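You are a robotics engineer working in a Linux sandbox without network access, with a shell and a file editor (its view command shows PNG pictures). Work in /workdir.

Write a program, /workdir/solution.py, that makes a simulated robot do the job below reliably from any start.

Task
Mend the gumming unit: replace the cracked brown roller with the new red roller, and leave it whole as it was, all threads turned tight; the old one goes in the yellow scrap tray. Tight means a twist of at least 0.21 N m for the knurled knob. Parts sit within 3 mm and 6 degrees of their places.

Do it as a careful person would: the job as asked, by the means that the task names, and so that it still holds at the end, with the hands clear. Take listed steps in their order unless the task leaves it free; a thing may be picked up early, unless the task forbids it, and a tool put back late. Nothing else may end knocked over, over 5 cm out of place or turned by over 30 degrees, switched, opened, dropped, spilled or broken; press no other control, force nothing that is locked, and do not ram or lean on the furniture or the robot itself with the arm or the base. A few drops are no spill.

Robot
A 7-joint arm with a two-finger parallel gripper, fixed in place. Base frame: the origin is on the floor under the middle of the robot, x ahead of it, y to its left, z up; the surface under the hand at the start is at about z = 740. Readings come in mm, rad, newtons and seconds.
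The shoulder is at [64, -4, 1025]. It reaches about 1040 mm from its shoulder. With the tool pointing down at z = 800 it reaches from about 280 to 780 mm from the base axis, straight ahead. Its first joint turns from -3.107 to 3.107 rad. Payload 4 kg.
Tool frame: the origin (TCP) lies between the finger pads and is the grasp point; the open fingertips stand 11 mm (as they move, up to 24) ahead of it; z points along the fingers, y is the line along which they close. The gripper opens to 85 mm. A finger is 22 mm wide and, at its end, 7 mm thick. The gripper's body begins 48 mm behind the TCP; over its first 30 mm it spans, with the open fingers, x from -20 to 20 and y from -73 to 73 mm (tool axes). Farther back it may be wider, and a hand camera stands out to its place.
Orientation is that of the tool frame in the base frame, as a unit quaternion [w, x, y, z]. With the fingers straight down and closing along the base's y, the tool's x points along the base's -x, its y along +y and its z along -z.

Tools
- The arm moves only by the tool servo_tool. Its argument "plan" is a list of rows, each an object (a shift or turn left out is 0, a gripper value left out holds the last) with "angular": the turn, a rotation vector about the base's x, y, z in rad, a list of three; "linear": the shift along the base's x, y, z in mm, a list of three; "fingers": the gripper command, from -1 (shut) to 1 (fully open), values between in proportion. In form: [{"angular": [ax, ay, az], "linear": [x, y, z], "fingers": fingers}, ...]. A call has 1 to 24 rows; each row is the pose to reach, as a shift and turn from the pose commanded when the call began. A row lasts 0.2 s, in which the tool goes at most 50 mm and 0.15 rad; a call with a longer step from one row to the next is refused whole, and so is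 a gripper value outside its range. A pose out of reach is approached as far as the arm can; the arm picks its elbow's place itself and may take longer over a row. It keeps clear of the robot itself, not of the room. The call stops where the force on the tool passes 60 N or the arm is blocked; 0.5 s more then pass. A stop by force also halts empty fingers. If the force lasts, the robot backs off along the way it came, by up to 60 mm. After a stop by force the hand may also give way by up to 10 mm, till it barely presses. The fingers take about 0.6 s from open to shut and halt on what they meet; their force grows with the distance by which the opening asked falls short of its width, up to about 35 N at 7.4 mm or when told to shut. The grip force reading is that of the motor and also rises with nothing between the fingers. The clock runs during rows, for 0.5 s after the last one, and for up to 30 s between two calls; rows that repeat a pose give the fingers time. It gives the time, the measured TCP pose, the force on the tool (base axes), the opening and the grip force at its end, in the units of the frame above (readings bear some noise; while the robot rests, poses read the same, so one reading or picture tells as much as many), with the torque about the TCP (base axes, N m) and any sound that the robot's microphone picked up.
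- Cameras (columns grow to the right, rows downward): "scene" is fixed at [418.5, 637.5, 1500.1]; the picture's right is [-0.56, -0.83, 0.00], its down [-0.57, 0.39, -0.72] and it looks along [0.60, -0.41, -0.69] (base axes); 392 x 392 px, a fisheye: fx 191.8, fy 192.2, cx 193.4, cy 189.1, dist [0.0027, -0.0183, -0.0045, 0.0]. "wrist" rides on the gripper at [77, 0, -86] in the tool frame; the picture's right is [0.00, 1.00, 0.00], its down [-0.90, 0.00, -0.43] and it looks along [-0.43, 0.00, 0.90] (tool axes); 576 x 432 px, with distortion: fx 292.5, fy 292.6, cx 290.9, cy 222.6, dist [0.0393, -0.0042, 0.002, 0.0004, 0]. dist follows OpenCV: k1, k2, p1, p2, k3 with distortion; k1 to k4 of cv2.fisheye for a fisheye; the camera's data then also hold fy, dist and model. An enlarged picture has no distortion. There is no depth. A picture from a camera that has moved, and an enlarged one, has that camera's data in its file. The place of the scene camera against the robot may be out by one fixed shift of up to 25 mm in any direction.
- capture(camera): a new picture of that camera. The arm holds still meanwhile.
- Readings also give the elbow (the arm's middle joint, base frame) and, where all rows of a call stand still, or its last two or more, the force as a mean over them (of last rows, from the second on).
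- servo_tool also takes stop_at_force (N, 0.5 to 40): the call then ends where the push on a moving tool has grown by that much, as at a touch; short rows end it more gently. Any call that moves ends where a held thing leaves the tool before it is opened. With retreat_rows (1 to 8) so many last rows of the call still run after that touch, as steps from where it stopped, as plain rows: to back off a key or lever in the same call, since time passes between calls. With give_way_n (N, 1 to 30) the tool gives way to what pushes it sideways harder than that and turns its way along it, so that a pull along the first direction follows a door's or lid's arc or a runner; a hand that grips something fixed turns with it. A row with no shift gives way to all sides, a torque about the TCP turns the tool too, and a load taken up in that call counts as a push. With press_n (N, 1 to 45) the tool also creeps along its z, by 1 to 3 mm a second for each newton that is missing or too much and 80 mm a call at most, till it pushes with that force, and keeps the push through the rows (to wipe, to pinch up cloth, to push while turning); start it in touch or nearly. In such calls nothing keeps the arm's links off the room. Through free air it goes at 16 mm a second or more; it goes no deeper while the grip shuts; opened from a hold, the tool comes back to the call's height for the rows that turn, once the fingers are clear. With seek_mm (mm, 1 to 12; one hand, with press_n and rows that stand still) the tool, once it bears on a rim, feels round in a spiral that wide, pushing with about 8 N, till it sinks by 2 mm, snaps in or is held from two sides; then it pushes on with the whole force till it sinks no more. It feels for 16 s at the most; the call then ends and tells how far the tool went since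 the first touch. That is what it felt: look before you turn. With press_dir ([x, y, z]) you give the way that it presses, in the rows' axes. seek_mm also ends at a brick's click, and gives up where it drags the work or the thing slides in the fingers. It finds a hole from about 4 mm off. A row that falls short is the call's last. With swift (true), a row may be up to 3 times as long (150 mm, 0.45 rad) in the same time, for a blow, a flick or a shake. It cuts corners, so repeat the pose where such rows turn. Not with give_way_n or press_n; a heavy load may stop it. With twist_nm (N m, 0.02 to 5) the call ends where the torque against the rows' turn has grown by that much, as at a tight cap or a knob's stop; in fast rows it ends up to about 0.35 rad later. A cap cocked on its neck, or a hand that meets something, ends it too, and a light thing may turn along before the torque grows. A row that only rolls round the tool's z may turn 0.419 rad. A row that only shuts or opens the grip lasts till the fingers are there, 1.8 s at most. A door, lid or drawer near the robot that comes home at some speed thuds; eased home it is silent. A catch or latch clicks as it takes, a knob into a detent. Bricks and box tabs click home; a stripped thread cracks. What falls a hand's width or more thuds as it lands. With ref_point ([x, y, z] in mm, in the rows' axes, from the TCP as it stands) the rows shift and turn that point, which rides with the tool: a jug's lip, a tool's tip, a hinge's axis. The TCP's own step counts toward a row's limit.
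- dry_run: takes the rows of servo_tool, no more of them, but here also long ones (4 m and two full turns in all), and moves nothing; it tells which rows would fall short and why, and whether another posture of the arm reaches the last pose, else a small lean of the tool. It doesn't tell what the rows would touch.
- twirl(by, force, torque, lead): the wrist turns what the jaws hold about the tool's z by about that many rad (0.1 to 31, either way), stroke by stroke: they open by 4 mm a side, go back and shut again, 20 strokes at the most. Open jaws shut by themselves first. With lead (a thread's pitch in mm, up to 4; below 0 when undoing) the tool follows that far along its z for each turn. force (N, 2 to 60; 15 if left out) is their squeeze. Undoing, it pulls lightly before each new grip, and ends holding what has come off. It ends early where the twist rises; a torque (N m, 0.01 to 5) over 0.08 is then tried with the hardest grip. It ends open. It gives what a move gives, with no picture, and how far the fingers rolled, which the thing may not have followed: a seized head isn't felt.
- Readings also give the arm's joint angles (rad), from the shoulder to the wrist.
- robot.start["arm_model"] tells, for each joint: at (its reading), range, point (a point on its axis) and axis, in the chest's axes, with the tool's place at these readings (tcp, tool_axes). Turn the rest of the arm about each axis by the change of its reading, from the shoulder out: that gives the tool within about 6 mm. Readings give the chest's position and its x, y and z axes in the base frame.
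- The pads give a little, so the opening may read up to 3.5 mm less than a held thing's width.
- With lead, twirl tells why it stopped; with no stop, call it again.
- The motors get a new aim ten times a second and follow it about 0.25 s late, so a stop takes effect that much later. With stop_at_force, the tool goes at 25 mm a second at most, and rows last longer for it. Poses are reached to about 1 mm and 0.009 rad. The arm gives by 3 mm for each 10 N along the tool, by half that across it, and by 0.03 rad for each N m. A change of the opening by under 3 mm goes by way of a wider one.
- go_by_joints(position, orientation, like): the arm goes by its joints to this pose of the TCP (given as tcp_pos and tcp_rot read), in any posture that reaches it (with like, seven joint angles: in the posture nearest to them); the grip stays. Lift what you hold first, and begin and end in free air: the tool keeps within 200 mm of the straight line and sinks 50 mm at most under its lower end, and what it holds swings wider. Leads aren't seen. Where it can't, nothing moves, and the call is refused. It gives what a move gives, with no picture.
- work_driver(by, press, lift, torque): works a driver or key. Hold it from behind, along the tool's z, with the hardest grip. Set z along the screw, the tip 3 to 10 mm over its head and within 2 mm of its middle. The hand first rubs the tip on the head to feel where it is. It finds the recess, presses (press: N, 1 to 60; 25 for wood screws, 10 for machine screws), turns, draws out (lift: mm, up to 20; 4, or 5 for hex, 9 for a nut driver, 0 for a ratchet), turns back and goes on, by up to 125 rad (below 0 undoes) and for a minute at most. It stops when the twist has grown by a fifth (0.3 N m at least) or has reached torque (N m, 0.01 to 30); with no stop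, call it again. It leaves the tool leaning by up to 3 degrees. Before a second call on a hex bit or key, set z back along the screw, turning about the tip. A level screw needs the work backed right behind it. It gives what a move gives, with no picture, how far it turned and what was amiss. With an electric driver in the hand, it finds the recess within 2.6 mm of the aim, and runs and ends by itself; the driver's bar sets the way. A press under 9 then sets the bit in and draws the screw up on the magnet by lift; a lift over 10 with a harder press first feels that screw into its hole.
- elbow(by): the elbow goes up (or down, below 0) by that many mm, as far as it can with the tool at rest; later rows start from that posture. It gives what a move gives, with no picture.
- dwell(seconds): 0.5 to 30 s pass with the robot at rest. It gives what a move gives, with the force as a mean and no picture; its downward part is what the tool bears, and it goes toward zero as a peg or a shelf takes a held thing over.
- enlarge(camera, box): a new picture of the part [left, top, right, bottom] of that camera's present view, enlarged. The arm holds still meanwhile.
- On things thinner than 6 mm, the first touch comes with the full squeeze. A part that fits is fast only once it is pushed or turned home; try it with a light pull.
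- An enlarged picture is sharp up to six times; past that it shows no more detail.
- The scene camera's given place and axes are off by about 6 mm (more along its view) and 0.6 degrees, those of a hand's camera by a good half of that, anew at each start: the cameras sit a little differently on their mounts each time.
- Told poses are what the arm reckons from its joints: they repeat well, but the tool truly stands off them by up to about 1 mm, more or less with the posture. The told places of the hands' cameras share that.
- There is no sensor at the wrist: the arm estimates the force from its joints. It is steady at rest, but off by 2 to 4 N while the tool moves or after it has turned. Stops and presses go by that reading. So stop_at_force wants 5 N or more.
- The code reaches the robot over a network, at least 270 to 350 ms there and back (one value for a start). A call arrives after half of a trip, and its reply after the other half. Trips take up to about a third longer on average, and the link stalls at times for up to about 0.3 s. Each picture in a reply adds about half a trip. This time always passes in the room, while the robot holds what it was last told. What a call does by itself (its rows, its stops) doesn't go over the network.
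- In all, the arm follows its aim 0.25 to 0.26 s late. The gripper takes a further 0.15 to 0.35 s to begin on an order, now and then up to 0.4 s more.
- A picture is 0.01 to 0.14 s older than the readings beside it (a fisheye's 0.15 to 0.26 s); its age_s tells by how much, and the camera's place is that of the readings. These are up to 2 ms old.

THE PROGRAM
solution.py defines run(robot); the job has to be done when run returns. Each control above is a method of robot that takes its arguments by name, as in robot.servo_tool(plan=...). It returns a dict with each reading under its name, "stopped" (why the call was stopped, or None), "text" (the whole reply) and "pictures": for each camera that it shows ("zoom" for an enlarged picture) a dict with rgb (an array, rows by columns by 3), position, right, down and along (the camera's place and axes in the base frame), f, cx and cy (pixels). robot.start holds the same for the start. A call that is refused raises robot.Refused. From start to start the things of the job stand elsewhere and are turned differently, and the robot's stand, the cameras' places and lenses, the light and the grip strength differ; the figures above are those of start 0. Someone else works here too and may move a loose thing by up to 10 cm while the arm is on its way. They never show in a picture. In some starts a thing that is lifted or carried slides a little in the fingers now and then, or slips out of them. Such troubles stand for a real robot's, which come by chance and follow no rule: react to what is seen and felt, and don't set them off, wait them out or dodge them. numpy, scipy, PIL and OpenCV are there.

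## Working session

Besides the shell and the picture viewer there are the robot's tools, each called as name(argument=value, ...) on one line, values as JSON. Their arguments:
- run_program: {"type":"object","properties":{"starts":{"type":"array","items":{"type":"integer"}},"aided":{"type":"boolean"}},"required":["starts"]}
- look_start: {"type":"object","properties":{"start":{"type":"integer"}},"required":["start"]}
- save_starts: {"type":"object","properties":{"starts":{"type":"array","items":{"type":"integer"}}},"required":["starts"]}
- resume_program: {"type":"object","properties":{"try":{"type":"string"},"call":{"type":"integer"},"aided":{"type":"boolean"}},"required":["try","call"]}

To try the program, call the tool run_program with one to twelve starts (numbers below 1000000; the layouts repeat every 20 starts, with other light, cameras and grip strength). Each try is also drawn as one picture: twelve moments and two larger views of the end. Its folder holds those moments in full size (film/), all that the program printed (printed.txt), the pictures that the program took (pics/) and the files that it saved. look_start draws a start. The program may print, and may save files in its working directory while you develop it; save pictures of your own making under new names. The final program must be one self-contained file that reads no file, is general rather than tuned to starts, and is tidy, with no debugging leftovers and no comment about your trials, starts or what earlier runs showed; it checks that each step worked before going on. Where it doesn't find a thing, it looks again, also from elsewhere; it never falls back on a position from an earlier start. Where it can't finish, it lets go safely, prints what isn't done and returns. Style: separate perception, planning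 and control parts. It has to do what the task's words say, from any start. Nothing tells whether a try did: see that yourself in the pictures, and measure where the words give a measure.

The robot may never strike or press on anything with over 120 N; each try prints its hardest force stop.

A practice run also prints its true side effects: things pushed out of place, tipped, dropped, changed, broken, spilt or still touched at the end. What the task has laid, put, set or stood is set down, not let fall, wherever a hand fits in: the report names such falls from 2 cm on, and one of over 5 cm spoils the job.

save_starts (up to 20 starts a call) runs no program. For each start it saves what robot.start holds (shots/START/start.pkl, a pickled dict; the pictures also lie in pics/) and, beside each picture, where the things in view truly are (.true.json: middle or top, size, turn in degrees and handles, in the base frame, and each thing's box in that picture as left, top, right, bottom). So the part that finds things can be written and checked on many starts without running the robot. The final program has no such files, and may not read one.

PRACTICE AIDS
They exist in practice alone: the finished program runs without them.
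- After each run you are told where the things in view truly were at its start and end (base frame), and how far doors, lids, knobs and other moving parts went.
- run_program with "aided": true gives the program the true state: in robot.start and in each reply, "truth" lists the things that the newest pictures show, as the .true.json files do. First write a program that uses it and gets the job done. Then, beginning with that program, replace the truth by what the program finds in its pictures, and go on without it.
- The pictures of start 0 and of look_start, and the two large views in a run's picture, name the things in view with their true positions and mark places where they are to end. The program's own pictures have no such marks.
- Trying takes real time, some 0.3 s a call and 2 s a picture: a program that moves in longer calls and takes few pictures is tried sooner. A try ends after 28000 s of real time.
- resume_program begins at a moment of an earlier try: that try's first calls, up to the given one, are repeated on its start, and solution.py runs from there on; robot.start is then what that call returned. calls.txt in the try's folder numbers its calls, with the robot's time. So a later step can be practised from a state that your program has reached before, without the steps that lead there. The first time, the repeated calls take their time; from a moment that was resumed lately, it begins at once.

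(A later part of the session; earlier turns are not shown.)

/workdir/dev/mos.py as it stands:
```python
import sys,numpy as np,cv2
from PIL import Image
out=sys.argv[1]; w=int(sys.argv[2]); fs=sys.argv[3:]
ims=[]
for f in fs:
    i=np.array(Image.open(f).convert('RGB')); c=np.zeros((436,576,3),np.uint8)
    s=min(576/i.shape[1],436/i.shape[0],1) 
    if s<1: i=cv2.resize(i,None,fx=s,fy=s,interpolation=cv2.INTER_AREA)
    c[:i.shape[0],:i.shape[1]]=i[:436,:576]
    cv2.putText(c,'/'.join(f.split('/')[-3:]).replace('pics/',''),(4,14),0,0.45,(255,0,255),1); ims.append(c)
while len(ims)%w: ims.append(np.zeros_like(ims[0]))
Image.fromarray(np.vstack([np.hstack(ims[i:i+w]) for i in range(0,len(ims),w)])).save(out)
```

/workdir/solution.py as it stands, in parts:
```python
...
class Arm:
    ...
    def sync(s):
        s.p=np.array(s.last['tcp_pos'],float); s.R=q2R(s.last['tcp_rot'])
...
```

View /workdir/pics/m.png

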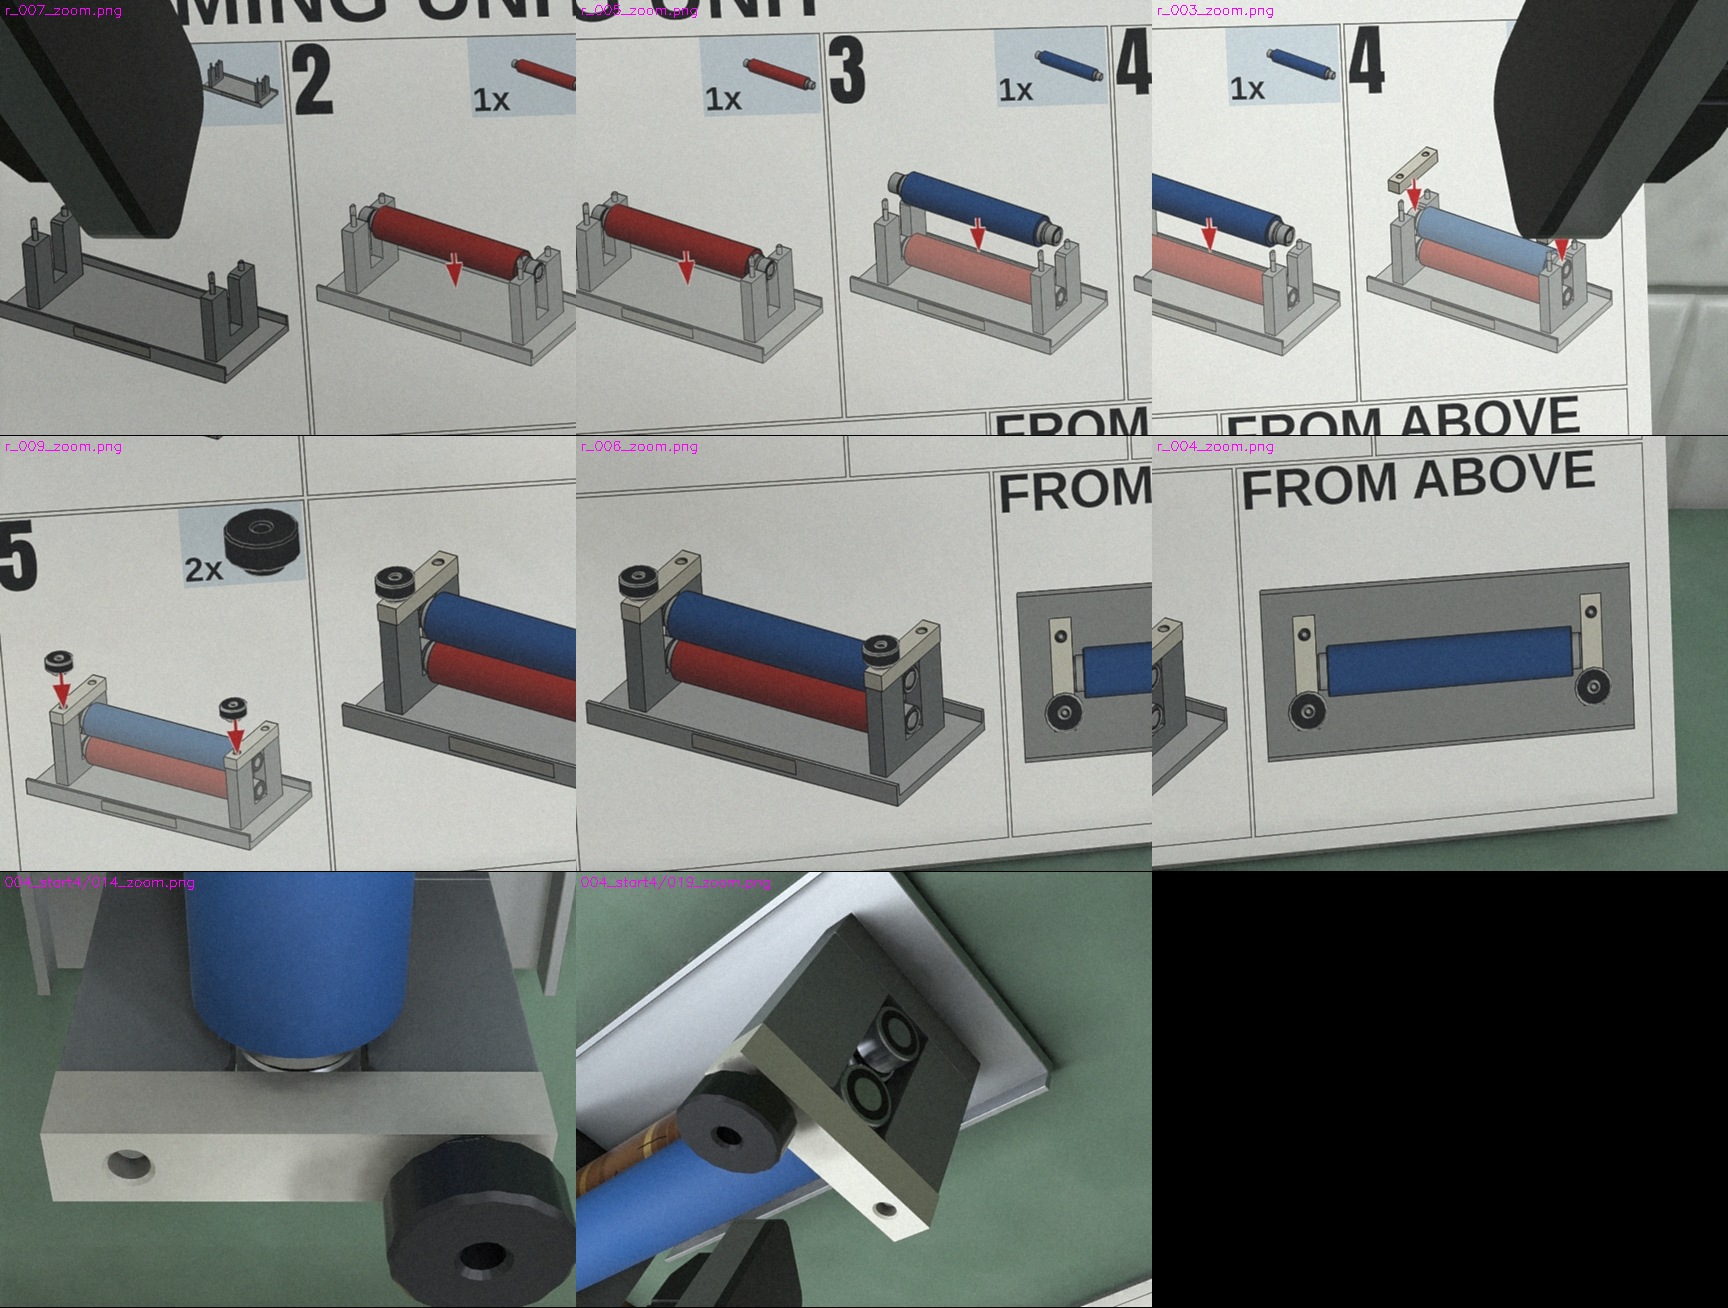

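```bash
cd /workdir; cat > dev/base.py <<'E'
import numpy as np, cv2
from scipy.spatial.transform import Rotation as Rot
from PIL import Image
np.set_printoptions(precision=2,suppress=True)
def q2R(q): return Rot.from_quat([q[1],q[2],q[3],q[0]]).as_matrix()
def R2q(R):
    q=Rot.from_matrix(R).as_quat(); return [float(q[3]),float(q[0]),float(q[1]),float(q[2])]
def Rz(a): return Rot.from_rotvec([0,0,a]).as_matrix()
def Ry(a): return Rot.from_rotvec([0,a,0]).as_matrix()
def Rx(a): return Rot.from_rotvec([a,0,0]).as_matrix()
DOWN=np.diag([-1.,1,-1])
def fing(w): return float(np.clip(w/42.5-1,-1,1))
def proj(c,P):
    d=np.array(P,float)-c['position']; z=d@c['along']
    return np.array([c['cx']+c['f']*(d@c['right'])/z, c['cy']+c['f']*(d@c['down'])/z])
class Arm:
    def __init__(s,robot):
        s.r=robot; s.last=robot.start
    @property
    def p(s): return np.array(s.last['tcp_pos'],float)
    @property
    def R(s): return q2R(s.last['tcp_rot'])
    def show(s,tag=''):
        l=s.last
        print(tag,'t',l['time'],'p',l['tcp_pos'],'q',l['tcp_rot'],'F',l['force'],'M',l['moment'],'w',l['gripper_width'],'g',l['grasp_force'],'stop',l['stopped'],'j',l['joint angles'])
        ex=[x for x in l['text'].split('\n') if x.split(':')[0] not in('time','tcp_pos','tcp_rot','force','moment','gripper_width','grasp_force','joint angles','elbow','chest position','chest axes',"joints allow a turn about the tool's z of")]
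        if ex: print('     >>',ex)
    def truth(s,*names):
        r=s.r.capture(camera='wrist')
        for t in r.get('truth',[]):
            if any(n in t['name'] for n in names): print('    T',t['name'],t.get('centre'),t.get('yaw'),t.get('tilt'))
        return r['pictures']['wrist']
    def rel(s,d=(0,0,0),rv=(0,0,0),f=None,step=40,astep=0.14,hold=0,**kw):
        d=np.array(d,float); rv=np.array(rv,float)
        n=max(1,int(np.ceil(max(np.linalg.norm(d)/step,np.linalg.norm(rv)/astep))))
        done=0
        while done<n:
            m=min(n-done,24-hold)
            rows=[dict(linear=(d*(i+1)/n).tolist(),angular=(rv*(i+1)/n).tolist()) for i in range(m)]
            done+=m
            if done==n: rows+= [dict(rows[-1]) for _ in range(hold)]
            if f is not None:
                for r in rows: r['fingers']=f
            s.last=s.r.servo_tool(plan=rows,**kw)
            if s.last['stopped']: break
        return s.last
    def move(s,p=None,R=None,**kw):
        d=np.zeros(3) if p is None else np.array(p,float)-s.p
        rv=np.zeros(3) if R is None else Rot.from_matrix(R@s.R.T).as_rotvec()
        return s.rel(d,rv,**kw)
    def fine(s,p,R,n=3,v=False):
        for i in range(n):
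            e=np.array(p)-s.p; er=Rot.from_matrix(R@s.R.T).as_rotvec()
            if v: print('  err',e,er*1000)
            if np.linalg.norm(e)<0.25 and np.linalg.norm(er)<0.003: break
            s.rel(e,er,hold=1)
    def grip(s,f): 
        s.last=s.r.servo_tool(plan=[dict(fingers=f)]*2); return s.last
    def joints(s,p,R,like):
        s.last=s.r.go_by_joints(position=[float(x) for x in p],orientation=R2q(R),like=like); return s.last
    def cap(s,name=None):
        r=s.r.capture(camera='wrist'); return r['pictures']['wrist']
    def zoom(s,box,cam='wrist'):
        return s.r.enlarge(camera=cam,box=list(box))['pictures']['zoom']
    def zoomat(s,c,P,w):
        u,v=proj(c,P); h=w*0.75
        u=np.clip(u,w/2,576-w/2); v=np.clip(v,h/2,432-h/2)
        return s.zoom([int(u-w/2),int(v-h/2),int(u+w/2),int(v+h/2)])
E
cat > dev/e3.py <<'E'
def run(robot):
    a=Arm(robot); a.show('start')
    R=Rz(np.pi)@DOWN
    a.joints([500,0,1050],R,[0,0.3,0,1.5,0,1.3,0]); a.show('j')
    a.move([553,15,920],R); a.fine([553,15,920],R,5,True); a.show('over')
    c=a.cap(); a.zoomat(c,[553,15,850],150)
    a.zoom([180,130,280,230],'scene')
    a.grip(fing(44)); a.show('pre')
    a.move([553,15,866],R,step=15); a.fine([553,15,866],R,5,True); a.show('down')
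    a.grip(-1); a.show('shut')
    a.truth('knob','frame')
    for i in range(6):
        a.last=robot.twirl(by=-6.28,force=30,lead=-1.0); a.show('twirl')
        a.truth('knob','frame')
        if a.last['gripper_width']<30: break
    a.rel([0,0,30],step=5); a.show('lift')
    c=a.truth('knob','frame')
    a.zoomat(c,[553,15,850],200)
E
cat dev/base.py dev/e3.py > solution.py
```

```text
(no output)
```

run_program(starts=[4], aided=true)

```text
start 4: the program ran to its end; ended at 253 s after 34 calls; force stops 0; side effects: none; picture: runs/005_start4/film.png
truly, at the start (base frame, mm): red roller middle [644.0, -346.0, 764.0], turned -25.0 degrees; blue roller middle [580.0, -90.0, 814.0], turned -90.0 degrees; bearing keeper middle [580.0, 15.0, 833.0], turned -90.0 degrees; bearing keeper middle [580.0, -195.0, 833.0], turned -90.0 degrees; knurled knob middle [553.0, 15.0, 849.0], turned -90.0 degrees; knurled knob middle [553.0, -195.0, 849.0], turned -90.0 degrees; cracked brown roller middle [580.0, -90.0, 778.0], turned -90.0 degrees; scrap top [640.0, 250.0, 744.0], turned -90.0 degrees; roller frame middle [580.0, -90.0, 796.0], turned -90.0 degrees
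truly, at the end (base frame, mm): blue roller middle [580.0, -90.0, 814.0], turned -90.0 degrees; bearing keeper middle [580.0, 15.0, 833.0], turned -90.0 degrees; bearing keeper middle [580.0, -195.0, 833.0], turned -90.0 degrees; knurled knob middle [553.0, 15.0, 855.0], turned -91.0 degrees; cracked brown roller middle [580.0, -90.0, 778.0], turned -90.0 degrees; scrap top [640.0, 250.0, 744.0], turned -90.0 degrees; roller frame middle [580.0, -90.0, 796.0], turned -90.0 degrees; yellow scrap tray middle [640.0, 250.0, 755.0], turned -90.0 degrees; roller leaflet middle [893.0, -63.0, 873.0], turned -83.0 degrees; roller cradle middle [661.0, -384.0, 755.0], turned 2.0 degrees
   T knurled knob [553.0, -195.0, 849.0] -90.0 0
    T roller frame [580.0, -90.0, 796.0] -90.0 0
twirl t 95.2 p [553.0, 15.4, 868.1] q [-0.002, 0.01, 1.0, 0.003] F [0.1, -0.2, -0.4] M [-0.04, 0.05, 0.06] w 41.7 g 0.0 stop None j [-0.466, 0.794, -0.857, 1.581, 0.653, 1.077, 2.559]
     >> ['mean force: [0.15, -0.01, -0.44]', 'fingers rolled: -6.283', 'strokes: 3']
    T knurled knob [553.0, 15.0, 851.0] -91.0 0
    T knurled knob [553.0, -195.0, 849.0] -90.0 0
    T roller frame [580.0, -90.0, 796.0] -90.0 0
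twirl t 133.7 p [553.0, 15.7, 869.6] q [-0.004, 0.009, 1.0, -0.003] F [0.3, -0.7, -0.4] M [0.08, 0.05, -0.08] w 41.7 g 0.0 stop None j [-0.459, 0.796, -0.86, 1.573, 0.66, 1.094, 2.552]
     >> ['mean force: [0.25, -0.78, -0.48]', 'fingers rolled: -6.283', 'strokes: 3']
    T knurled knob [553.0, 15.0, 852.0] -91.0 0
    T knurled knob [553.0, -195.0, 849.0] -90.0 0
    T roller frame [580.0, -90.0, 796.0] -90.0 0
twirl t 172.0 p [554.2, 15.4, 870.9] q [0.0, 0.012, 1.0, -0.006] F [0.2, -0.9, 0.1] M [0.09, 0.04, 0.02] w 41.7 g 0.1 stop None j [-0.442, 0.778, -0.829, 1.576, 0.641, 1.079, 2.559]
     >> ['mean force: [0.37, -0.71, 0.13]', 'fingers rolled: -6.283', 'strokes: 3']
    T knurled knob [553.0, 15.0, 853.0] -91.0 0
    T knurled knob [553.0, -195.0, 849.0] -90.0 0
    T roller frame [580.0, -90.0, 796.0] -90.0 0
twirl t 210.6 p [553.3, 15.6, 872.0] q [0.003, 0.012, 1.0, -0.001] F [-0.6, -0.3, 0.6] M [0.1, -0.09, 0.14] w 41.7 g 0.1 stop None j [-0.459, 0.778, -0.845, 1.587, 0.646, 1.07, 2.555]
     >> ['mean force: [-0.66, -0.26, 0.39]', 'fingers rolled: -6.283', 'strokes: 3']
    T knurled knob [553.0, 15.0, 854.0] -91.0 0
    T knurled knob [553.0, -195.0, 849.0] -90.0 0
    T roller frame [580.0, -90.0, 796.0] -90.0 0
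twirl t 249.1 p [553.4, 15.3, 873.2] q [0.005, 0.014, 1.0, 0.004] F [-0.1, 0.2, 1.1] M [-0.11, 0.04, 0.06] w 41.7 g 0.0 stop None j [-0.475, 0.78, -0.86, 1.59, 0.646, 1.066, 2.555]
     >> ['mean force: [-0.19, 0.24, 1.12]', 'fingers rolled: -6.283', 'strokes: 3']
    T knurled knob [553.0, 15.0, 855.0] -91.0 0
    T knurled knob [553.0, -195.0, 849.0] -90.0 0
    T roller frame [580.0, -90.0, 796.0] -90.0 0
lift t 251.7 p [552.8, 15.4, 903.9] q [0.006, 0.014, 1.0, 0.004] F [1.0, -0.1, -0.6] M [0.17, 0.08, 0.04] w 41.7 g 0.1 stop None j [-0.487, 0.74, -0.888, 1.55, 0.609, 1.134, 2.585]
    T knurled knob [553.0, 15.0, 855.0] -91.0 0
    T knurled knob [553.0, -195.0, 849.0] -90.0 0
    T roller frame [580.0, -90.0, 796.0] -90.0 0
```

```bash
cd /workdir; head -30 runs/005_start4/printed.txt | cut -c1-260; P=runs/005_start4/pics; python3 dev/mos.py pics/m.png 3 $(ls $P/*zoom.png)
```

```text
start t 0.0 p [460.4, 2.7, 1117.1] q [0.001, -0.001, 1.0, -0.001] F [0.0, 0.0, 0.0] M [0.0, 0.0, 0.0] w 85.2 g 0.0 stop None j [0.944, 0.579, 1.682, 1.428, -0.585, 1.751, -2.498]
j t 8.1 p [499.6, -0.4, 1050.1] q [0.003, 1.0, 0.0, -0.002] F [-2.8, -4.5, 1.1] M [1.17, -0.21, -0.12] w 85.2 g 0.0 stop None j [0.009, 0.321, 0.012, 1.457, 0.002, 1.367, 0.002]
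  err [-0.7 -0.4  0.1] [-4. -2.  2.]
  err [-0.2 -0.2  0. ] [-4.  0.  2.]
  err [0.4 0.4 0.2] [ 0.  6. -4.]
  err [0.1 0.2 0.1] [ 4. -2. -4.]
  err [ 0.6 -0.8 -0.1] [0. 6. 6.]
over t 15.9 p [553.8, 14.9, 920.2] q [-0.003, 1.0, 0.002, -0.002] F [-4.3, -4.4, 2.6] M [0.98, -0.28, -0.05] w 85.2 g 0.1 stop None j [0.026, 0.553, 0.005, 1.529, -0.009, 1.065, -0.014]
pre t 19.3 p [553.8, 15.0, 920.3] q [-0.003, 1.0, 0.002, -0.002] F [-3.9, -4.3, 2.3] M [0.94, -0.22, -0.02] w 44.0 g 0.1 stop None j [0.026, 0.553, 0.005, 1.529, -0.01, 1.065, -0.014]
     >> ['mean force: [-4.03, -4.33, 2.42]']
  err [0.  0.3 0.6] [ 4. -2. -4.]
  err [-0.4  0.1 -0.9] [ 2. -2.  4.]
  err [0.9 0.4 0.1] [0. 8. 6.]
  err [ 0.  -0.9  0.1] [ 2. -2. -4.]
  err [-0.2  0.4  0.1] [-6. -4. -4.]
down t 27.2 p [553.2, 14.9, 866.0] q [0.001, 1.0, -0.003, -0.001] F [-3.8, -4.2, 2.2] M [1.09, -0.44, -0.05] w 44.0 g 0.1 stop None j [0.035, 0.62, 0.01, 1.606, -0.005, 0.916, -0.03]
shut t 28.8 p [553.4, 15.4, 865.9] q [0.001, 1.0, -0.002, -0.001] F [-3.2, -2.9, 2.7] M [1.22, -0.31, -0.06] w 28.1 g 39.8 stop None j [0.035, 0.62, 0.009, 1.606, -0.005, 0.916, -0.028]
     >> ['mean force: [-3.37, -3.57, 2.5]']
    T knurled knob [553.0, 15.0, 849.0] -90.0 0
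    T knurled knob [553.0, -195.0, 849.0] -90.0 0
    T roller frame [580.0, -90.0, 796.0] -90.0 0
twirl t 57.0 p [553.2, 15.5, 867.2] q [0.003, 0.007, 1.0, 0.003] F [0.4, 0.7, 0.5] M [-0.01, 0.13, 0.06] w 41.7 g 0.0 stop None j [-0.461, 0.784, -0.84, 1.592, 0.642, 1.054, 2.571]
     >> ['mean force: [0.25, 0.51, 0.62]', 'fingers rolled: -6.283', 'strokes: 3']
    T knurled knob [553.0, 15.0, 850.0] -91.0 0
    T knurled knob [553.0, -195.0, 849.0] -90.0 0
    T roller frame [580.0, -90.0, 796.0] -90.0 0
twirl t 95.2 p [553.0, 15.4, 868.1] q [-0.002, 0.01, 1.0, 0.003] F [0.1, -0.2, -0.4] M [-0.04, 0.05, 0.06] w 41.7 g 0.0 stop None j [-0.466, 0.794, -0.857, 1.581, 0.653, 1.077, 2.559]
     >> ['mean force: [0.15, -0.01, -0.44]', 'fingers rolled: -6.283', 'strokes: 3']
    T knurled knob [553.0, 15.0, 851.0] -91.0 0
    T knurled knob [553.0, -195.0, 849.0] -90.0 0
```

View /workdir/pics/m.png

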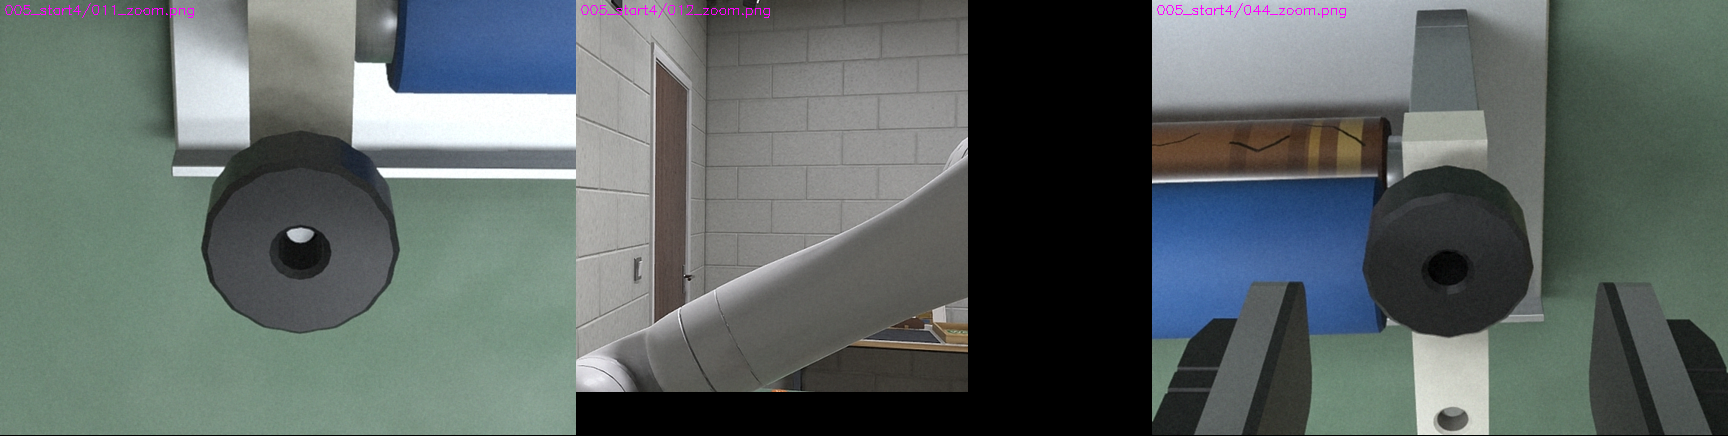

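```bash
cd /workdir; cat > dev/e4.py <<'E'
def run(robot):
    a=Arm(robot)
    R=Rz(np.pi)@DOWN
    a.joints([500,0,1050],R,[0,0.3,0,1.5,0,1.3,0]); a.show('j')
    P=np.array([553,15,920.])
    a.rel(P-[500,0,1050],hold=1)
    def e(t): print(t,a.p-P,Rot.from_matrix(a.R@R.T).as_rotvec()*1000)
    e('arr')
    for i in range(2): a.rel(); e('zero')
    for d in ([0.2,0,0],[0.2,0,0],[0.2,0,0],[0.2,0,0],[-0.8,0,0],[0,0.5,0],[0,0.5,0],[0,-1,0],[0,0,5],[0,0,-5],[0,0,5],[0,0,-5],[0,0,5],[0,0,-5],[0,0,5],[0,0,-5]):
        P+=d; a.rel(d); e(str(d))
    a.grip(fing(44))
    a.rel([0,0,-54],step=15); a.show('down')
    a.last=robot.twirl(by=-31,force=30,lead=-1.0); a.show('twirl')
    a.truth('knob')
    a.last=robot.twirl(by=-31,force=30,lead=-1.0); a.show('twirl')
    a.truth('knob')
    if a.last['gripper_width']>30:
        a.last=robot.twirl(by=-31,force=30,lead=-1.0); a.show('twirl')
        a.truth('knob')
    a.rel([0,0,30],step=5); a.show('lift')
    c=a.truth('knob','frame')
    a.zoomat(c,[553,15,880],250)
E
cat dev/base.py dev/e4.py > solution.py
```

```text
(no output)
```

run_program(starts=[4], aided=true)

```text
start 4: the program ran to its end; ended at 238 s after 31 calls; force stops 0; side effects: gr knob0 is still touched; picture: runs/006_start4/film.png
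truly, at the start (base frame, mm): red roller middle [644.0, -346.0, 764.0], turned -25.0 degrees; blue roller middle [580.0, -90.0, 814.0], turned -90.0 degrees; bearing keeper middle [580.0, 15.0, 833.0], turned -90.0 degrees; bearing keeper middle [580.0, -195.0, 833.0], turned -90.0 degrees; knurled knob middle [553.0, 15.0, 849.0], turned -90.0 degrees; knurled knob middle [553.0, -195.0, 849.0], turned -90.0 degrees; cracked brown roller middle [580.0, -90.0, 778.0], turned -90.0 degrees; scrap top [640.0, 250.0, 744.0], turned -90.0 degrees; roller frame middle [580.0, -90.0, 796.0], turned -90.0 degrees
truly, at the end (base frame, mm): red roller middle [644.0, -346.0, 764.0], turned -25.0 degrees; blue roller middle [580.0, -90.0, 814.0], turned -90.0 degrees; bearing keeper middle [580.0, 15.0, 833.0], turned -90.0 degrees; bearing keeper middle [580.0, -195.0, 833.0], turned -90.0 degrees; knurled knob middle [553.0, 15.0, 890.0], turned -60.0 degrees; knurled knob middle [553.0, -195.0, 849.0], turned -90.0 degrees; cracked brown roller middle [580.0, -90.0, 778.0], turned -90.0 degrees; scrap top [640.0, 250.0, 744.0], turned -90.0 degrees; roller frame middle [580.0, -90.0, 796.0], turned -90.0 degrees; yellow scrap tray middle [640.0, 250.0, 755.0], turned -90.0 degrees; roller leaflet middle [893.0, -63.0, 873.0], turned -83.0 degrees; roller cradle middle [661.0, -384.0, 755.0], turned 2.0 degrees
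321, 0.003, 1.457, -0.005, 1.363, 0.005]
arr [-0.1  0.1 -0.1] [ 4.  2. -4.]
zero [-0.2 -0.1  0.3] [ 4. -0. -6.]
zero [-0.2 -0.1  0.2] [ 4. -0. -6.]
[0.2, 0, 0] [-0.4 -0.1  0.2] [ 4. -0. -6.]
[0.2, 0, 0] [-0.6 -0.1  0.2] [ 4. -0. -6.]
[0.2, 0, 0] [0.3 0.3 0. ] [ 4. -0. -6.]
[0.2, 0, 0] [0.1 0.3 0. ] [ 4. -0. -6.]
[-0.8, 0, 0] [-0.  -0.2  0.3] [ 4. -0. -6.]
[0, 0.5, 0] [-0.  -0.7  0.3] [ 4. -0. -6.]
[0, 0.5, 0] [-0.3 -0.1  0.2] [ 4. -0. -6.]
[0, -1, 0] [-0.1 -0.3  0.4] [ 4. -0. -6.]
[0, 0, 5] [-0.5 -0.1  0.2] [ 4. -0. -6.]
[0, 0, -5] [0.1 0.  0.4] [ 4. -0. -6.]
[0, 0, 5] [-0.2  0.   0.3] [ 4. -0. -6.]
[0, 0, -5] [ 0.2 -0.1  0. ] [ 4. -0. -6.]
[0, 0, 5] [-0.2  0.   0.2] [ 4. -0. -6.]
[0, 0, -5] [ 0.1 -0.1  0. ] [ 4. -0. -6.]
[0, 0, 5] [-0.3  0.   0.5] [ 4. -0. -6.]
[0, 0, -5] [ 0.1 -0.1 -0.5] [ 4.  2. -6.]
down t 31.9 p [553.0, 14.7, 865.4] q [-0.002, 1.0, 0.001, -0.001] F [-3.1, -4.0, 2.6] M [0.99, -0.32, -0.04] w 44.0 g 0.1 stop None j [0.024, 0.621, 0.0, 1.607, -0.005, 0.915, -0.019]
twirl t 109.8 p [552.9, 15.3, 869.8] q [0.003, -0.256, 0.967, -0.004] F [0.0, 0.2, 0.5] M [-0.3, 0.05, 0.07] w 41.7 g 0.0 stop None j [-0.525, 0.855, -1.011, 1.587, 0.787, 1.145, 2.99]
     >> ['mean force: [-0.03, 0.18, 0.45]', 'fingers rolled: -16.232', 'strokes: 6']
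    T knurled knob [553.0, 15.0, 852.0] 119.0 0
    T knurled knob [553.0, -195.0, 849.0] -90.0 0
twirl t 181.3 p [553.0, 15.3, 871.4] q [0.008, -0.255, 0.967, 0.005] F [1.4, -0.1, -0.5] M [0.1, 0.13, 0.01] w 41.7 g 0.2 stop None j [-0.548, 0.86, -1.03, 1.592, 0.785, 1.138, 2.991]
     >> ['mean force: [1.43, -0.18, -0.52]', 'fingers rolled: -12.566', 'strokes: 5']
    T knurled knob [553.0, 15.0, 854.0] 120.0 0
    T knurled knob [553.0, -195.0, 849.0] -90.0 0
twirl t 234.2 p [553.2, 15.1, 878.1] q [0.004, -0.255, 0.967, 0.007] F [1.2, 0.7, -0.3] M [-0.19, 0.27, 0.02] w 28.1 g 40.4 stop it has come off its thread and is still held j [-0.569, 0.888, -1.098, 1.573, 0.819, 1.196, 2.974]
     >> ['fingers rolled: -9.425', 'strokes: 4', 'stopped: it has come off its thread and is still held']
    T knurled knob [553.0, 15.0, 860.0] -60.0 0
    T knurled knob [553.0, -195.0, 849.0] -90.0 0
lift t 236.8 p [552.9, 15.2, 908.1] q [0.004, -0.255, 0.967, 0.007] F [-0.1, 1.5, -1.7] M [-0.42, 0.04, 0.1] w 28.1 g 39.5 stop None j [-0.579, 0.85, -1.127, 1.532, 0.778, 1.257, 3.002]
    T knurled knob [553.0, 16.0, 890.0] -60.0 0
    T knurled knob [553.0, -195.0, 849.0] -90.0 0
    T roller frame [580.0, -90.0, 796.0] -90.0 0
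```

```bash
cd /workdir; cat $(ls -d runs/* | tail -1)/printed.txt | head -22 | cut -c1-200; tail -9 $(ls -d runs/* | tail -1)/calls.txt
```

```text
j t 8.1 p [500.2, -0.5, 1049.7] q [-0.002, 1.0, -0.003, 0.0] F [-3.1, -4.3, 1.0] M [1.13, -0.23, -0.15] w 85.2 g 0.0 stop None j [-0.003, 0.321, 0.003, 1.457, -0.005, 1.363, 0.005]
arr [-0.1  0.1 -0.1] [ 4.  2. -4.]
zero [-0.2 -0.1  0.3] [ 4. -0. -6.]
zero [-0.2 -0.1  0.2] [ 4. -0. -6.]
[0.2, 0, 0] [-0.4 -0.1  0.2] [ 4. -0. -6.]
[0.2, 0, 0] [-0.6 -0.1  0.2] [ 4. -0. -6.]
[0.2, 0, 0] [0.3 0.3 0. ] [ 4. -0. -6.]
[0.2, 0, 0] [0.1 0.3 0. ] [ 4. -0. -6.]
[-0.8, 0, 0] [-0.  -0.2  0.3] [ 4. -0. -6.]
[0, 0.5, 0] [-0.  -0.7  0.3] [ 4. -0. -6.]
[0, 0.5, 0] [-0.3 -0.1  0.2] [ 4. -0. -6.]
[0, -1, 0] [-0.1 -0.3  0.4] [ 4. -0. -6.]
[0, 0, 5] [-0.5 -0.1  0.2] [ 4. -0. -6.]
[0, 0, -5] [0.1 0.  0.4] [ 4. -0. -6.]
[0, 0, 5] [-0.2  0.   0.3] [ 4. -0. -6.]
[0, 0, -5] [ 0.2 -0.1  0. ] [ 4. -0. -6.]
[0, 0, 5] [-0.2  0.   0.2] [ 4. -0. -6.]
[0, 0, -5] [ 0.1 -0.1  0. ] [ 4. -0. -6.]
[0, 0, 5] [-0.3  0.   0.5] [ 4. -0. -6.]
[0, 0, -5] [ 0.1 -0.1 -0.5] [ 4.  2. -6.]
down t 31.9 p [553.0, 14.7, 865.4] q [-0.002, 1.0, 0.001, -0.001] F [-3.1, -4.0, 2.6] M [0.99, -0.32, -0.04] w 44.0 g 0.1 stop None j [0.024, 0.621, 0.0, 1.607, -0.005, 0.915, -0.019]
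twirl t 109.8 p [552.9, 15.3, 869.8] q [0.003, -0.256, 0.967, -0.004] F [0.0, 0.2, 0.5] M [-0.3, 0.05, 0.07] w 41.7 g 0.0 stop None j [-0.525, 0.855, -1.011, 1.587, 0.787, 1.145, 2.99]
23 109.8 s twirl
24 110.1 s capture
25 181.3 s twirl
26 181.6 s capture
27 234.2 s twirl
28 234.6 s capture
29 236.8 s servo_tool
30 237.1 s capture
31 237.6 s enlarge
```

```bash
cd /workdir; python3 - <<'E'
s=open('dev/base.py').read()
s=s.replace("s.r=robot; s.last=robot.start","s.r=robot; s.last=robot.start; s.cp=s.p; s.cR=s.R")
s=s.replace("""            if s.last['stopped']: break
""","""            if s.last['stopped'] or 'press_n' in kw or 'give_way_n' in kw:
                s.cp=s.p; s.cR=s.R; break
            s.cp=s.cp+d*m/n; s.cR=Rot.from_rotvec(rv*m/n).as_matrix()@s.cR
""")
s=s.replace("np.array(p,float)-s.p\n","np.array(p,float)-s.cp\n").replace("rv=np.zeros(3) if R is None else Rot.from_matrix(R@s.R.T)","rv=np.zeros(3) if R is None else Rot.from_matrix(R@s.cR.T)")
s=s.replace("like=like); return s.last","like=like); s.cp=np.array(p,float); s.cR=R; return s.last")
s=s.replace("    def grip(s,f)","""    def sync(s): s.cp=s.p; s.cR=s.R
    def roll(s,ang,**kw):
        return s.rel((0,0,0),s.cR[:,2]*ang,astep=0.41,**kw)
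    def grip(s,f)""")
s=s.replace("'q',l['tcp_rot'],","").replace(",'j',l['joint angles'])",",'j7',l['joint angles'][6])")
open('dev/base.py','w').write(s)
E
cat > dev/e5.py <<'E'
R0=Rz(np.pi)@DOWN
def undo(a,P):
    a.move([P[0],P[1],920],R0,f=fing(42))
    a.move([P[0],P[1],866],step=15)
    a.roll(-2.4*-1); a.show('wound')
    tot=0
    for i in range(9):
        a.grip(-1); a.show('shut')
        ang=4.8 if i<8 else 2.4
        a.roll(-ang); tot+=ang; a.show('turned %.1f'%(tot/6.283))
        if i==8: break
        a.grip(fing(38))
        a.rel([0,0,0.76]); a.roll(4.8)
    a.truth('knob')
    a.rel([0,0,12],step=2,stop_at_force=12); a.show('pull')
    a.rel([0,0,40]); c=a.truth('knob'); a.zoomat(c,a.p+[0,0,-8],150)
def put(a,P,R,w):
    a.move([P[0],P[1],930],R); a.move([P[0],P[1],P[2]+8])
    a.rel([0,0,-12],step=1,stop_at_force=5); a.show('touch')
    a.grip(fing(w)); a.show('open'); a.rel([0,0,30],step=15); a.sync(); a.move([P[0],P[1],930],R)
def run(robot):
    a=Arm(robot)
    a.joints([500,0,1050],R0,[0,0.3,0,1.5,0,1.3,0]); a.show('j')
    undo(a,[553,15]); put(a,[440,70,766],R0,45); a.truth('knob')
    undo(a,[553,-195]); put(a,[440,130,766],R0,45); a.truth('knob')
E
cat dev/base.py dev/e5.py > solution.py
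```

```text
(no output)
```

run_program(starts=[4], aided=true)

```text
start 4: the program ran to its end; ended at 284 s after 115 calls; force stops 0; side effects: none; picture: runs/007_start4/film.png
truly, at the start (base frame, mm): red roller middle [644.0, -346.0, 764.0], turned -25.0 degrees; blue roller middle [580.0, -90.0, 814.0], turned -90.0 degrees; bearing keeper middle [580.0, 15.0, 833.0], turned -90.0 degrees; bearing keeper middle [580.0, -195.0, 833.0], turned -90.0 degrees; knurled knob middle [553.0, 15.0, 849.0], turned -90.0 degrees; knurled knob middle [553.0, -195.0, 849.0], turned -90.0 degrees; cracked brown roller middle [580.0, -90.0, 778.0], turned -90.0 degrees; scrap top [640.0, 250.0, 744.0], turned -90.0 degrees; roller frame middle [580.0, -90.0, 796.0], turned -90.0 degrees
truly, at the end (base frame, mm): red roller middle [644.0, -346.0, 764.0], turned -25.0 degrees; blue roller middle [580.0, -90.0, 814.0], turned -90.0 degrees; bearing keeper middle [580.0, 15.0, 833.0], turned -90.0 degrees; bearing keeper middle [580.0, -195.0, 833.0], turned -90.0 degrees; knurled knob middle [440.0, 69.0, 749.0], turned 88.0 degrees; knurled knob middle [439.0, 130.0, 749.0], turned 94.0 degrees; cracked brown roller middle [580.0, -90.0, 778.0], turned -90.0 degrees; yellow scrap tray middle [640.0, 250.0, 755.0], turned -90.0 degrees; roller frame middle [580.0, -90.0, 796.0], turned -90.0 degrees
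.36
     >> ['mean force: [2.17, 3.41, 1.45]']
turned 3.1 t 200.1 p [553.1, -194.6, 869.5] F [2.5, 3.4, 4.3] M [-0.66, 0.38, 0.25] w 27.5 g 39.7 stop None j7 2.087
shut t 209.1 p [553.2, -194.7, 869.1] F [2.6, 1.5, 0.5] M [-0.23, 0.32, 0.13] w 26.9 g 39.7 stop None j7 -1.339
     >> ['mean force: [2.92, 1.32, 0.24]']
turned 3.8 t 213.7 p [553.2, -194.6, 869.7] F [-0.1, 4.7, 1.3] M [-0.71, 0.01, 0.11] w 26.9 g 40.0 stop None j7 2.105
shut t 222.9 p [553.1, -194.7, 869.7] F [2.1, 2.7, 1.7] M [-0.66, 0.13, 0.06] w 27.5 g 40.0 stop None j7 -1.381
     >> ['mean force: [2.18, 2.71, 1.47]']
turned 4.6 t 227.7 p [553.1, -194.5, 870.2] F [1.2, 7.4, 0.4] M [-0.91, 0.18, 0.06] w 27.5 g 39.6 stop None j7 2.051
shut t 236.6 p [553.1, -194.9, 871.3] F [1.4, 3.9, 3.1] M [-0.64, 0.22, 0.01] w 27.5 g 39.4 stop None j7 -1.316
     >> ['mean force: [1.76, 3.31, 2.34]']
turned 5.3 t 241.1 p [553.0, -194.6, 871.9] F [1.6, 4.8, 2.5] M [-0.83, 0.46, 0.18] w 27.5 g 39.3 stop None j7 2.1
shut t 250.5 p [552.9, -194.7, 871.9] F [4.7, 1.9, 0.4] M [-0.58, 0.53, 0.02] w 26.9 g 39.6 stop None j7 -1.384
     >> ['mean force: [4.21, 2.18, 0.82]']
turned 6.1 t 255.2 p [552.9, -194.6, 872.4] F [1.0, 5.9, 2.4] M [-0.62, 0.01, 0.13] w 26.9 g 40.1 stop None j7 2.053
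shut t 263.8 p [553.3, -195.0, 872.3] F [2.4, 2.0, 1.5] M [-0.69, 0.12, 0.18] w 27.5 g 40.1 stop None j7 -1.326
     >> ['mean force: [2.23, 2.36, 1.33]']
turned 6.5 t 266.3 p [553.4, -195.1, 872.8] F [1.0, 2.3, 0.0] M [-0.05, 0.1, 0.04] w 27.5 g 39.3 stop None j7 0.058
    T knurled knob [440.0, 69.0, 749.0] 88.0 0
    T knurled knob [553.0, -195.0, 856.0] 94.0 0
pull t 268.8 p [553.0, -195.1, 884.6] F [-0.7, -0.4, 0.3] M [0.08, -0.3, -0.01] w 27.5 g 39.9 stop None j7 0.066
    T knurled knob [440.0, 69.0, 749.0] 88.0 0
    T knurled knob [553.0, -195.0, 907.0] 94.0 0
touch t 278.4 p [439.7, 130.0, 765.9] F [-0.1, 1.0, -0.8] M [0.14, -0.1, -0.04] w 27.5 g 39.7 stop stopped in row 12: the force on the tool changed by as much as was asked; the commanded pose now lies on the row's line, as far along as the tool got j7 -0.845
     >> ["stopped in row 12: the force on the tool changed by as much as was asked; the commanded pose now lies on the row's line, as far along as the tool got"]
open t 280.0 p [439.9, 130.1, 765.9] F [0.0, 0.9, -1.2] M [0.21, -0.13, -0.04] w 45.2 g 0.1 stop None j7 -0.845
     >> ['mean force: [-0.04, 0.81, -1.13]']
    T knurled knob [440.0, 69.0, 749.0] 88.0 0
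    T knurled knob [439.0, 130.0, 749.0] 94.0 0
```

```bash
cd /workdir; cat $(ls -d runs/* | tail -1)/printed.txt | grep -v "mean force" | head -34 | cut -c1-200; tail -2 $(ls -d runs/* | tail -1)/calls.txt
```

```text
j t 8.1 p [499.6, -0.4, 1050.1] F [-2.8, -4.5, 1.1] M [1.17, -0.21, -0.12] w 85.2 g 0.0 stop None j7 0.002
wound t 14.8 p [553.2, 15.4, 866.0] F [-1.6, -2.9, 1.4] M [0.46, -0.1, -0.01] w 42.3 g 0.0 stop None j7 -1.67
shut t 17.0 p [552.9, 15.2, 865.9] F [-2.2, -1.3, 1.2] M [0.32, -0.07, 0.05] w 27.5 g 40.4 stop None j7 -1.669
turned 0.8 t 21.5 p [552.7, 15.6, 866.5] F [-1.9, 1.1, 1.1] M [0.35, -0.11, 0.0] w 27.5 g 40.1 stop None j7 1.627
shut t 30.4 p [553.4, 15.5, 867.0] F [-1.7, -2.5, 1.6] M [0.75, -0.12, -0.01] w 26.9 g 39.9 stop None j7 -1.679
turned 1.5 t 34.9 p [553.3, 15.3, 867.6] F [-0.9, -1.7, 3.9] M [0.61, -0.06, 0.02] w 26.9 g 40.3 stop None j7 1.616
shut t 43.6 p [553.0, 15.2, 868.0] F [-1.6, -1.4, 2.3] M [0.48, -0.23, 0.02] w 27.5 g 39.9 stop None j7 -1.677
turned 2.3 t 48.1 p [553.0, 15.7, 868.6] F [-2.1, 0.2, 3.4] M [0.35, 0.02, 0.14] w 27.5 g 39.7 stop None j7 1.621
shut t 57.1 p [553.3, 15.3, 868.8] F [-2.7, 0.1, 1.2] M [0.48, -0.11, 0.07] w 27.5 g 40.1 stop None j7 -1.693
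turned 3.1 t 61.6 p [553.3, 15.4, 869.4] F [-1.7, -0.3, 3.9] M [0.32, -0.16, 0.01] w 27.2 g 39.5 stop None j7 1.653
shut t 70.7 p [553.2, 15.4, 869.3] F [-2.1, -1.8, 1.1] M [0.39, -0.25, -0.02] w 27.2 g 40.0 stop None j7 -1.705
turned 3.8 t 75.3 p [553.1, 15.5, 870.0] F [-1.7, -1.2, 3.2] M [0.47, 0.05, 0.01] w 26.9 g 40.0 stop None j7 1.653
shut t 84.2 p [552.7, 15.1, 870.3] F [-1.1, -2.5, 0.4] M [0.51, -0.03, -0.06] w 28.1 g 39.9 stop None j7 -1.707
turned 4.6 t 88.8 p [552.9, 15.8, 870.9] F [-1.9, -1.0, 2.5] M [0.69, -0.11, -0.08] w 28.1 g 39.7 stop None j7 1.646
shut t 97.7 p [553.3, 15.4, 870.7] F [-1.4, -1.8, 2.2] M [0.52, -0.01, -0.03] w 27.2 g 39.9 stop None j7 -1.649
turned 5.3 t 102.1 p [553.3, 15.6, 871.1] F [-3.3, 0.2, 1.3] M [0.21, -0.3, -0.12] w 27.2 g 40.3 stop None j7 1.571
shut t 110.9 p [553.1, 15.3, 872.3] F [-1.9, -1.0, 2.9] M [0.41, 0.01, -0.03] w 27.2 g 40.1 stop None j7 -1.641
turned 6.1 t 115.3 p [553.1, 15.0, 872.8] F [-2.2, -0.1, 2.5] M [0.43, -0.19, 0.18] w 27.2 g 39.6 stop None j7 1.62
shut t 124.3 p [553.0, 14.7, 872.4] F [-3.0, -2.2, 1.1] M [0.36, -0.42, -0.13] w 28.1 g 39.7 stop None j7 -1.663
turned 6.5 t 126.8 p [553.5, 14.8, 872.9] F [-4.4, -3.6, 0.8] M [1.16, -0.62, 0.08] w 28.1 g 39.9 stop None j7 -0.335
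    T knurled knob [553.0, 15.0, 855.0] 88.0 0
    T knurled knob [553.0, -195.0, 849.0] -90.0 0
pull t 129.4 p [552.9, 15.5, 884.5] F [1.2, -0.4, 0.7] M [-0.1, 0.13, -0.13] w 28.1 g 39.5 stop None j7 -0.328
    T knurled knob [552.0, 15.0, 907.0] 88.0 0
    T knurled knob [553.0, -195.0, 849.0] -90.0 0
touch t 137.8 p [439.8, 69.6, 766.3] F [0.8, 0.3, 2.3] M [-0.03, 0.11, 0.19] w 28.1 g 40.0 stop stopped in row 11: the force on the tool changed by as much as was asked; the commanded pose now lies on
     >> ["stopped in row 11: the force on the tool changed by as much as was asked; the commanded pose now lies on the row's line, as far along as the tool got"]
open t 139.5 p [439.8, 69.5, 766.3] F [1.0, 0.1, 1.7] M [0.01, 0.14, 0.18] w 45.6 g 0.0 stop None j7 -0.646
    T knurled knob [440.0, 69.0, 749.0] 88.0 0
    T knurled knob [553.0, -195.0, 849.0] -90.0 0
wound t 151.4 p [553.6, -194.7, 866.4] F [3.7, 3.3, 0.4] M [-0.8, 0.39, 0.07] w 42.3 g 0.0 stop None j7 -1.297
shut t 153.0 p [553.2, -194.8, 866.1] F [2.5, 3.3, 0.9] M [-0.69, 0.27, 0.03] w 27.5 g 40.1 stop None j7 -1.295
turned 0.8 t 157.6 p [553.1, -194.5, 866.8] F [1.8, 6.1, 3.1] M [-0.85, 0.1, 0.1] w 27.5 g 40.2 stop None j7 2.077
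shut t 167.1 p [552.8, -194.9, 867.1] F [1.6, 3.2, 0.5] M [-0.4, 0.38, 0.17] w 26.9 g 39.7 stop None j7 -1.353
114 282.9 s servo_tool
115 283.3 s capture
```

```bash
cd /workdir; cat > dev/e6.py <<'E'
R0=Rz(np.pi)@DOWN
def put(a,P,R,w,up=950):
    a.move([P[0],P[1],up],R); a.move([P[0],P[1],P[2]+8])
    a.rel([0,0,-12],step=1,stop_at_force=5); a.show('touch')
    a.grip(fing(w)); a.show('open'); a.rel([0,0,30],step=15); a.sync(); a.move([P[0],P[1],up],R)
def keeper(a,P):
    a.move([P[0],P[1],920],R0,f=fing(30))
    c=a.cap(); a.zoomat(c,[580,P[1],840],200)
    a.move([P[0],P[1],857.5],step=15); a.show('down')
    a.grip(-1); a.show('shut')
    a.cap()
    a.rel([0,0,30],step=3,stop_at_force=15); a.show('pull')
    a.rel([0,0,30]); c=a.truth('keeper'); a.zoomat(c,[580,P[1],830],200)
def run(robot):
    a=Arm(robot)
    a.joints([500,0,1000],R0,[0,0.3,0,1.5,0,1.3,0]); a.show('j')
    keeper(a,[580,15]); put(a,[540,120,771.5],R0,30); a.truth('keeper')
    keeper(a,[580,-195]); put(a,[640,120,771.5],R0,30); a.truth('keeper')
    R1=Rz(np.pi/2)@Ry(0.3)@DOWN
    print('R1',R1)
    z=R1[:,2]
    a.move([580,-90,920],R1,f=fing(56)); a.cap()
    G=np.array([580,-90,814])-10*z
    a.move(G,step=15); a.show('down'); a.grip(-1); a.show('shut'); a.cap()
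    a.rel([0,0,60],step=4,stop_at_force=15); a.show('pull'); a.rel([0,0,40]); a.truth('roller')
    a.last=robot.dwell(seconds=1); a.show('dwell')
    a.zoom([150,230,230,330],'scene')
    put(a,G+[-160,-20,-56],R1,56); a.truth('roller')
    a.move([580,-90,920],R1,f=fing(56)); a.cap()
    G=np.array([580,-90,778])-10*z
    a.move(G,step=10,stop_at_force=10); a.show('down'); a.grip(-1); a.show('shut'); a.cap()
    a.zoom([150,290,230,370],'scene')
    a.rel([0,0,90],step=4,stop_at_force=15); a.show('pull'); a.rel([0,0,60]); a.truth('roller')
    R2=Rz(np.pi/2)@R1
    put(a,np.array([640,250,762])-10*R2[:,2],R2,50); a.truth('roller')
    a.move([580,15,900],R0,f=1); c=a.cap(); a.zoomat(c,[580,15,826],200)
    a.move([580,-30,880],R1); c=a.cap(); 
    a.move([580,-150,880],Rz(np.pi/2)@Ry(-0.2)@DOWN); c=a.cap(); a.zoomat(c,[580,15,800],200)
    a.move([580,-90,950],R0); c=a.cap()
E
cat dev/base.py dev/e6.py > solution.py
```

```text
(no output)
```

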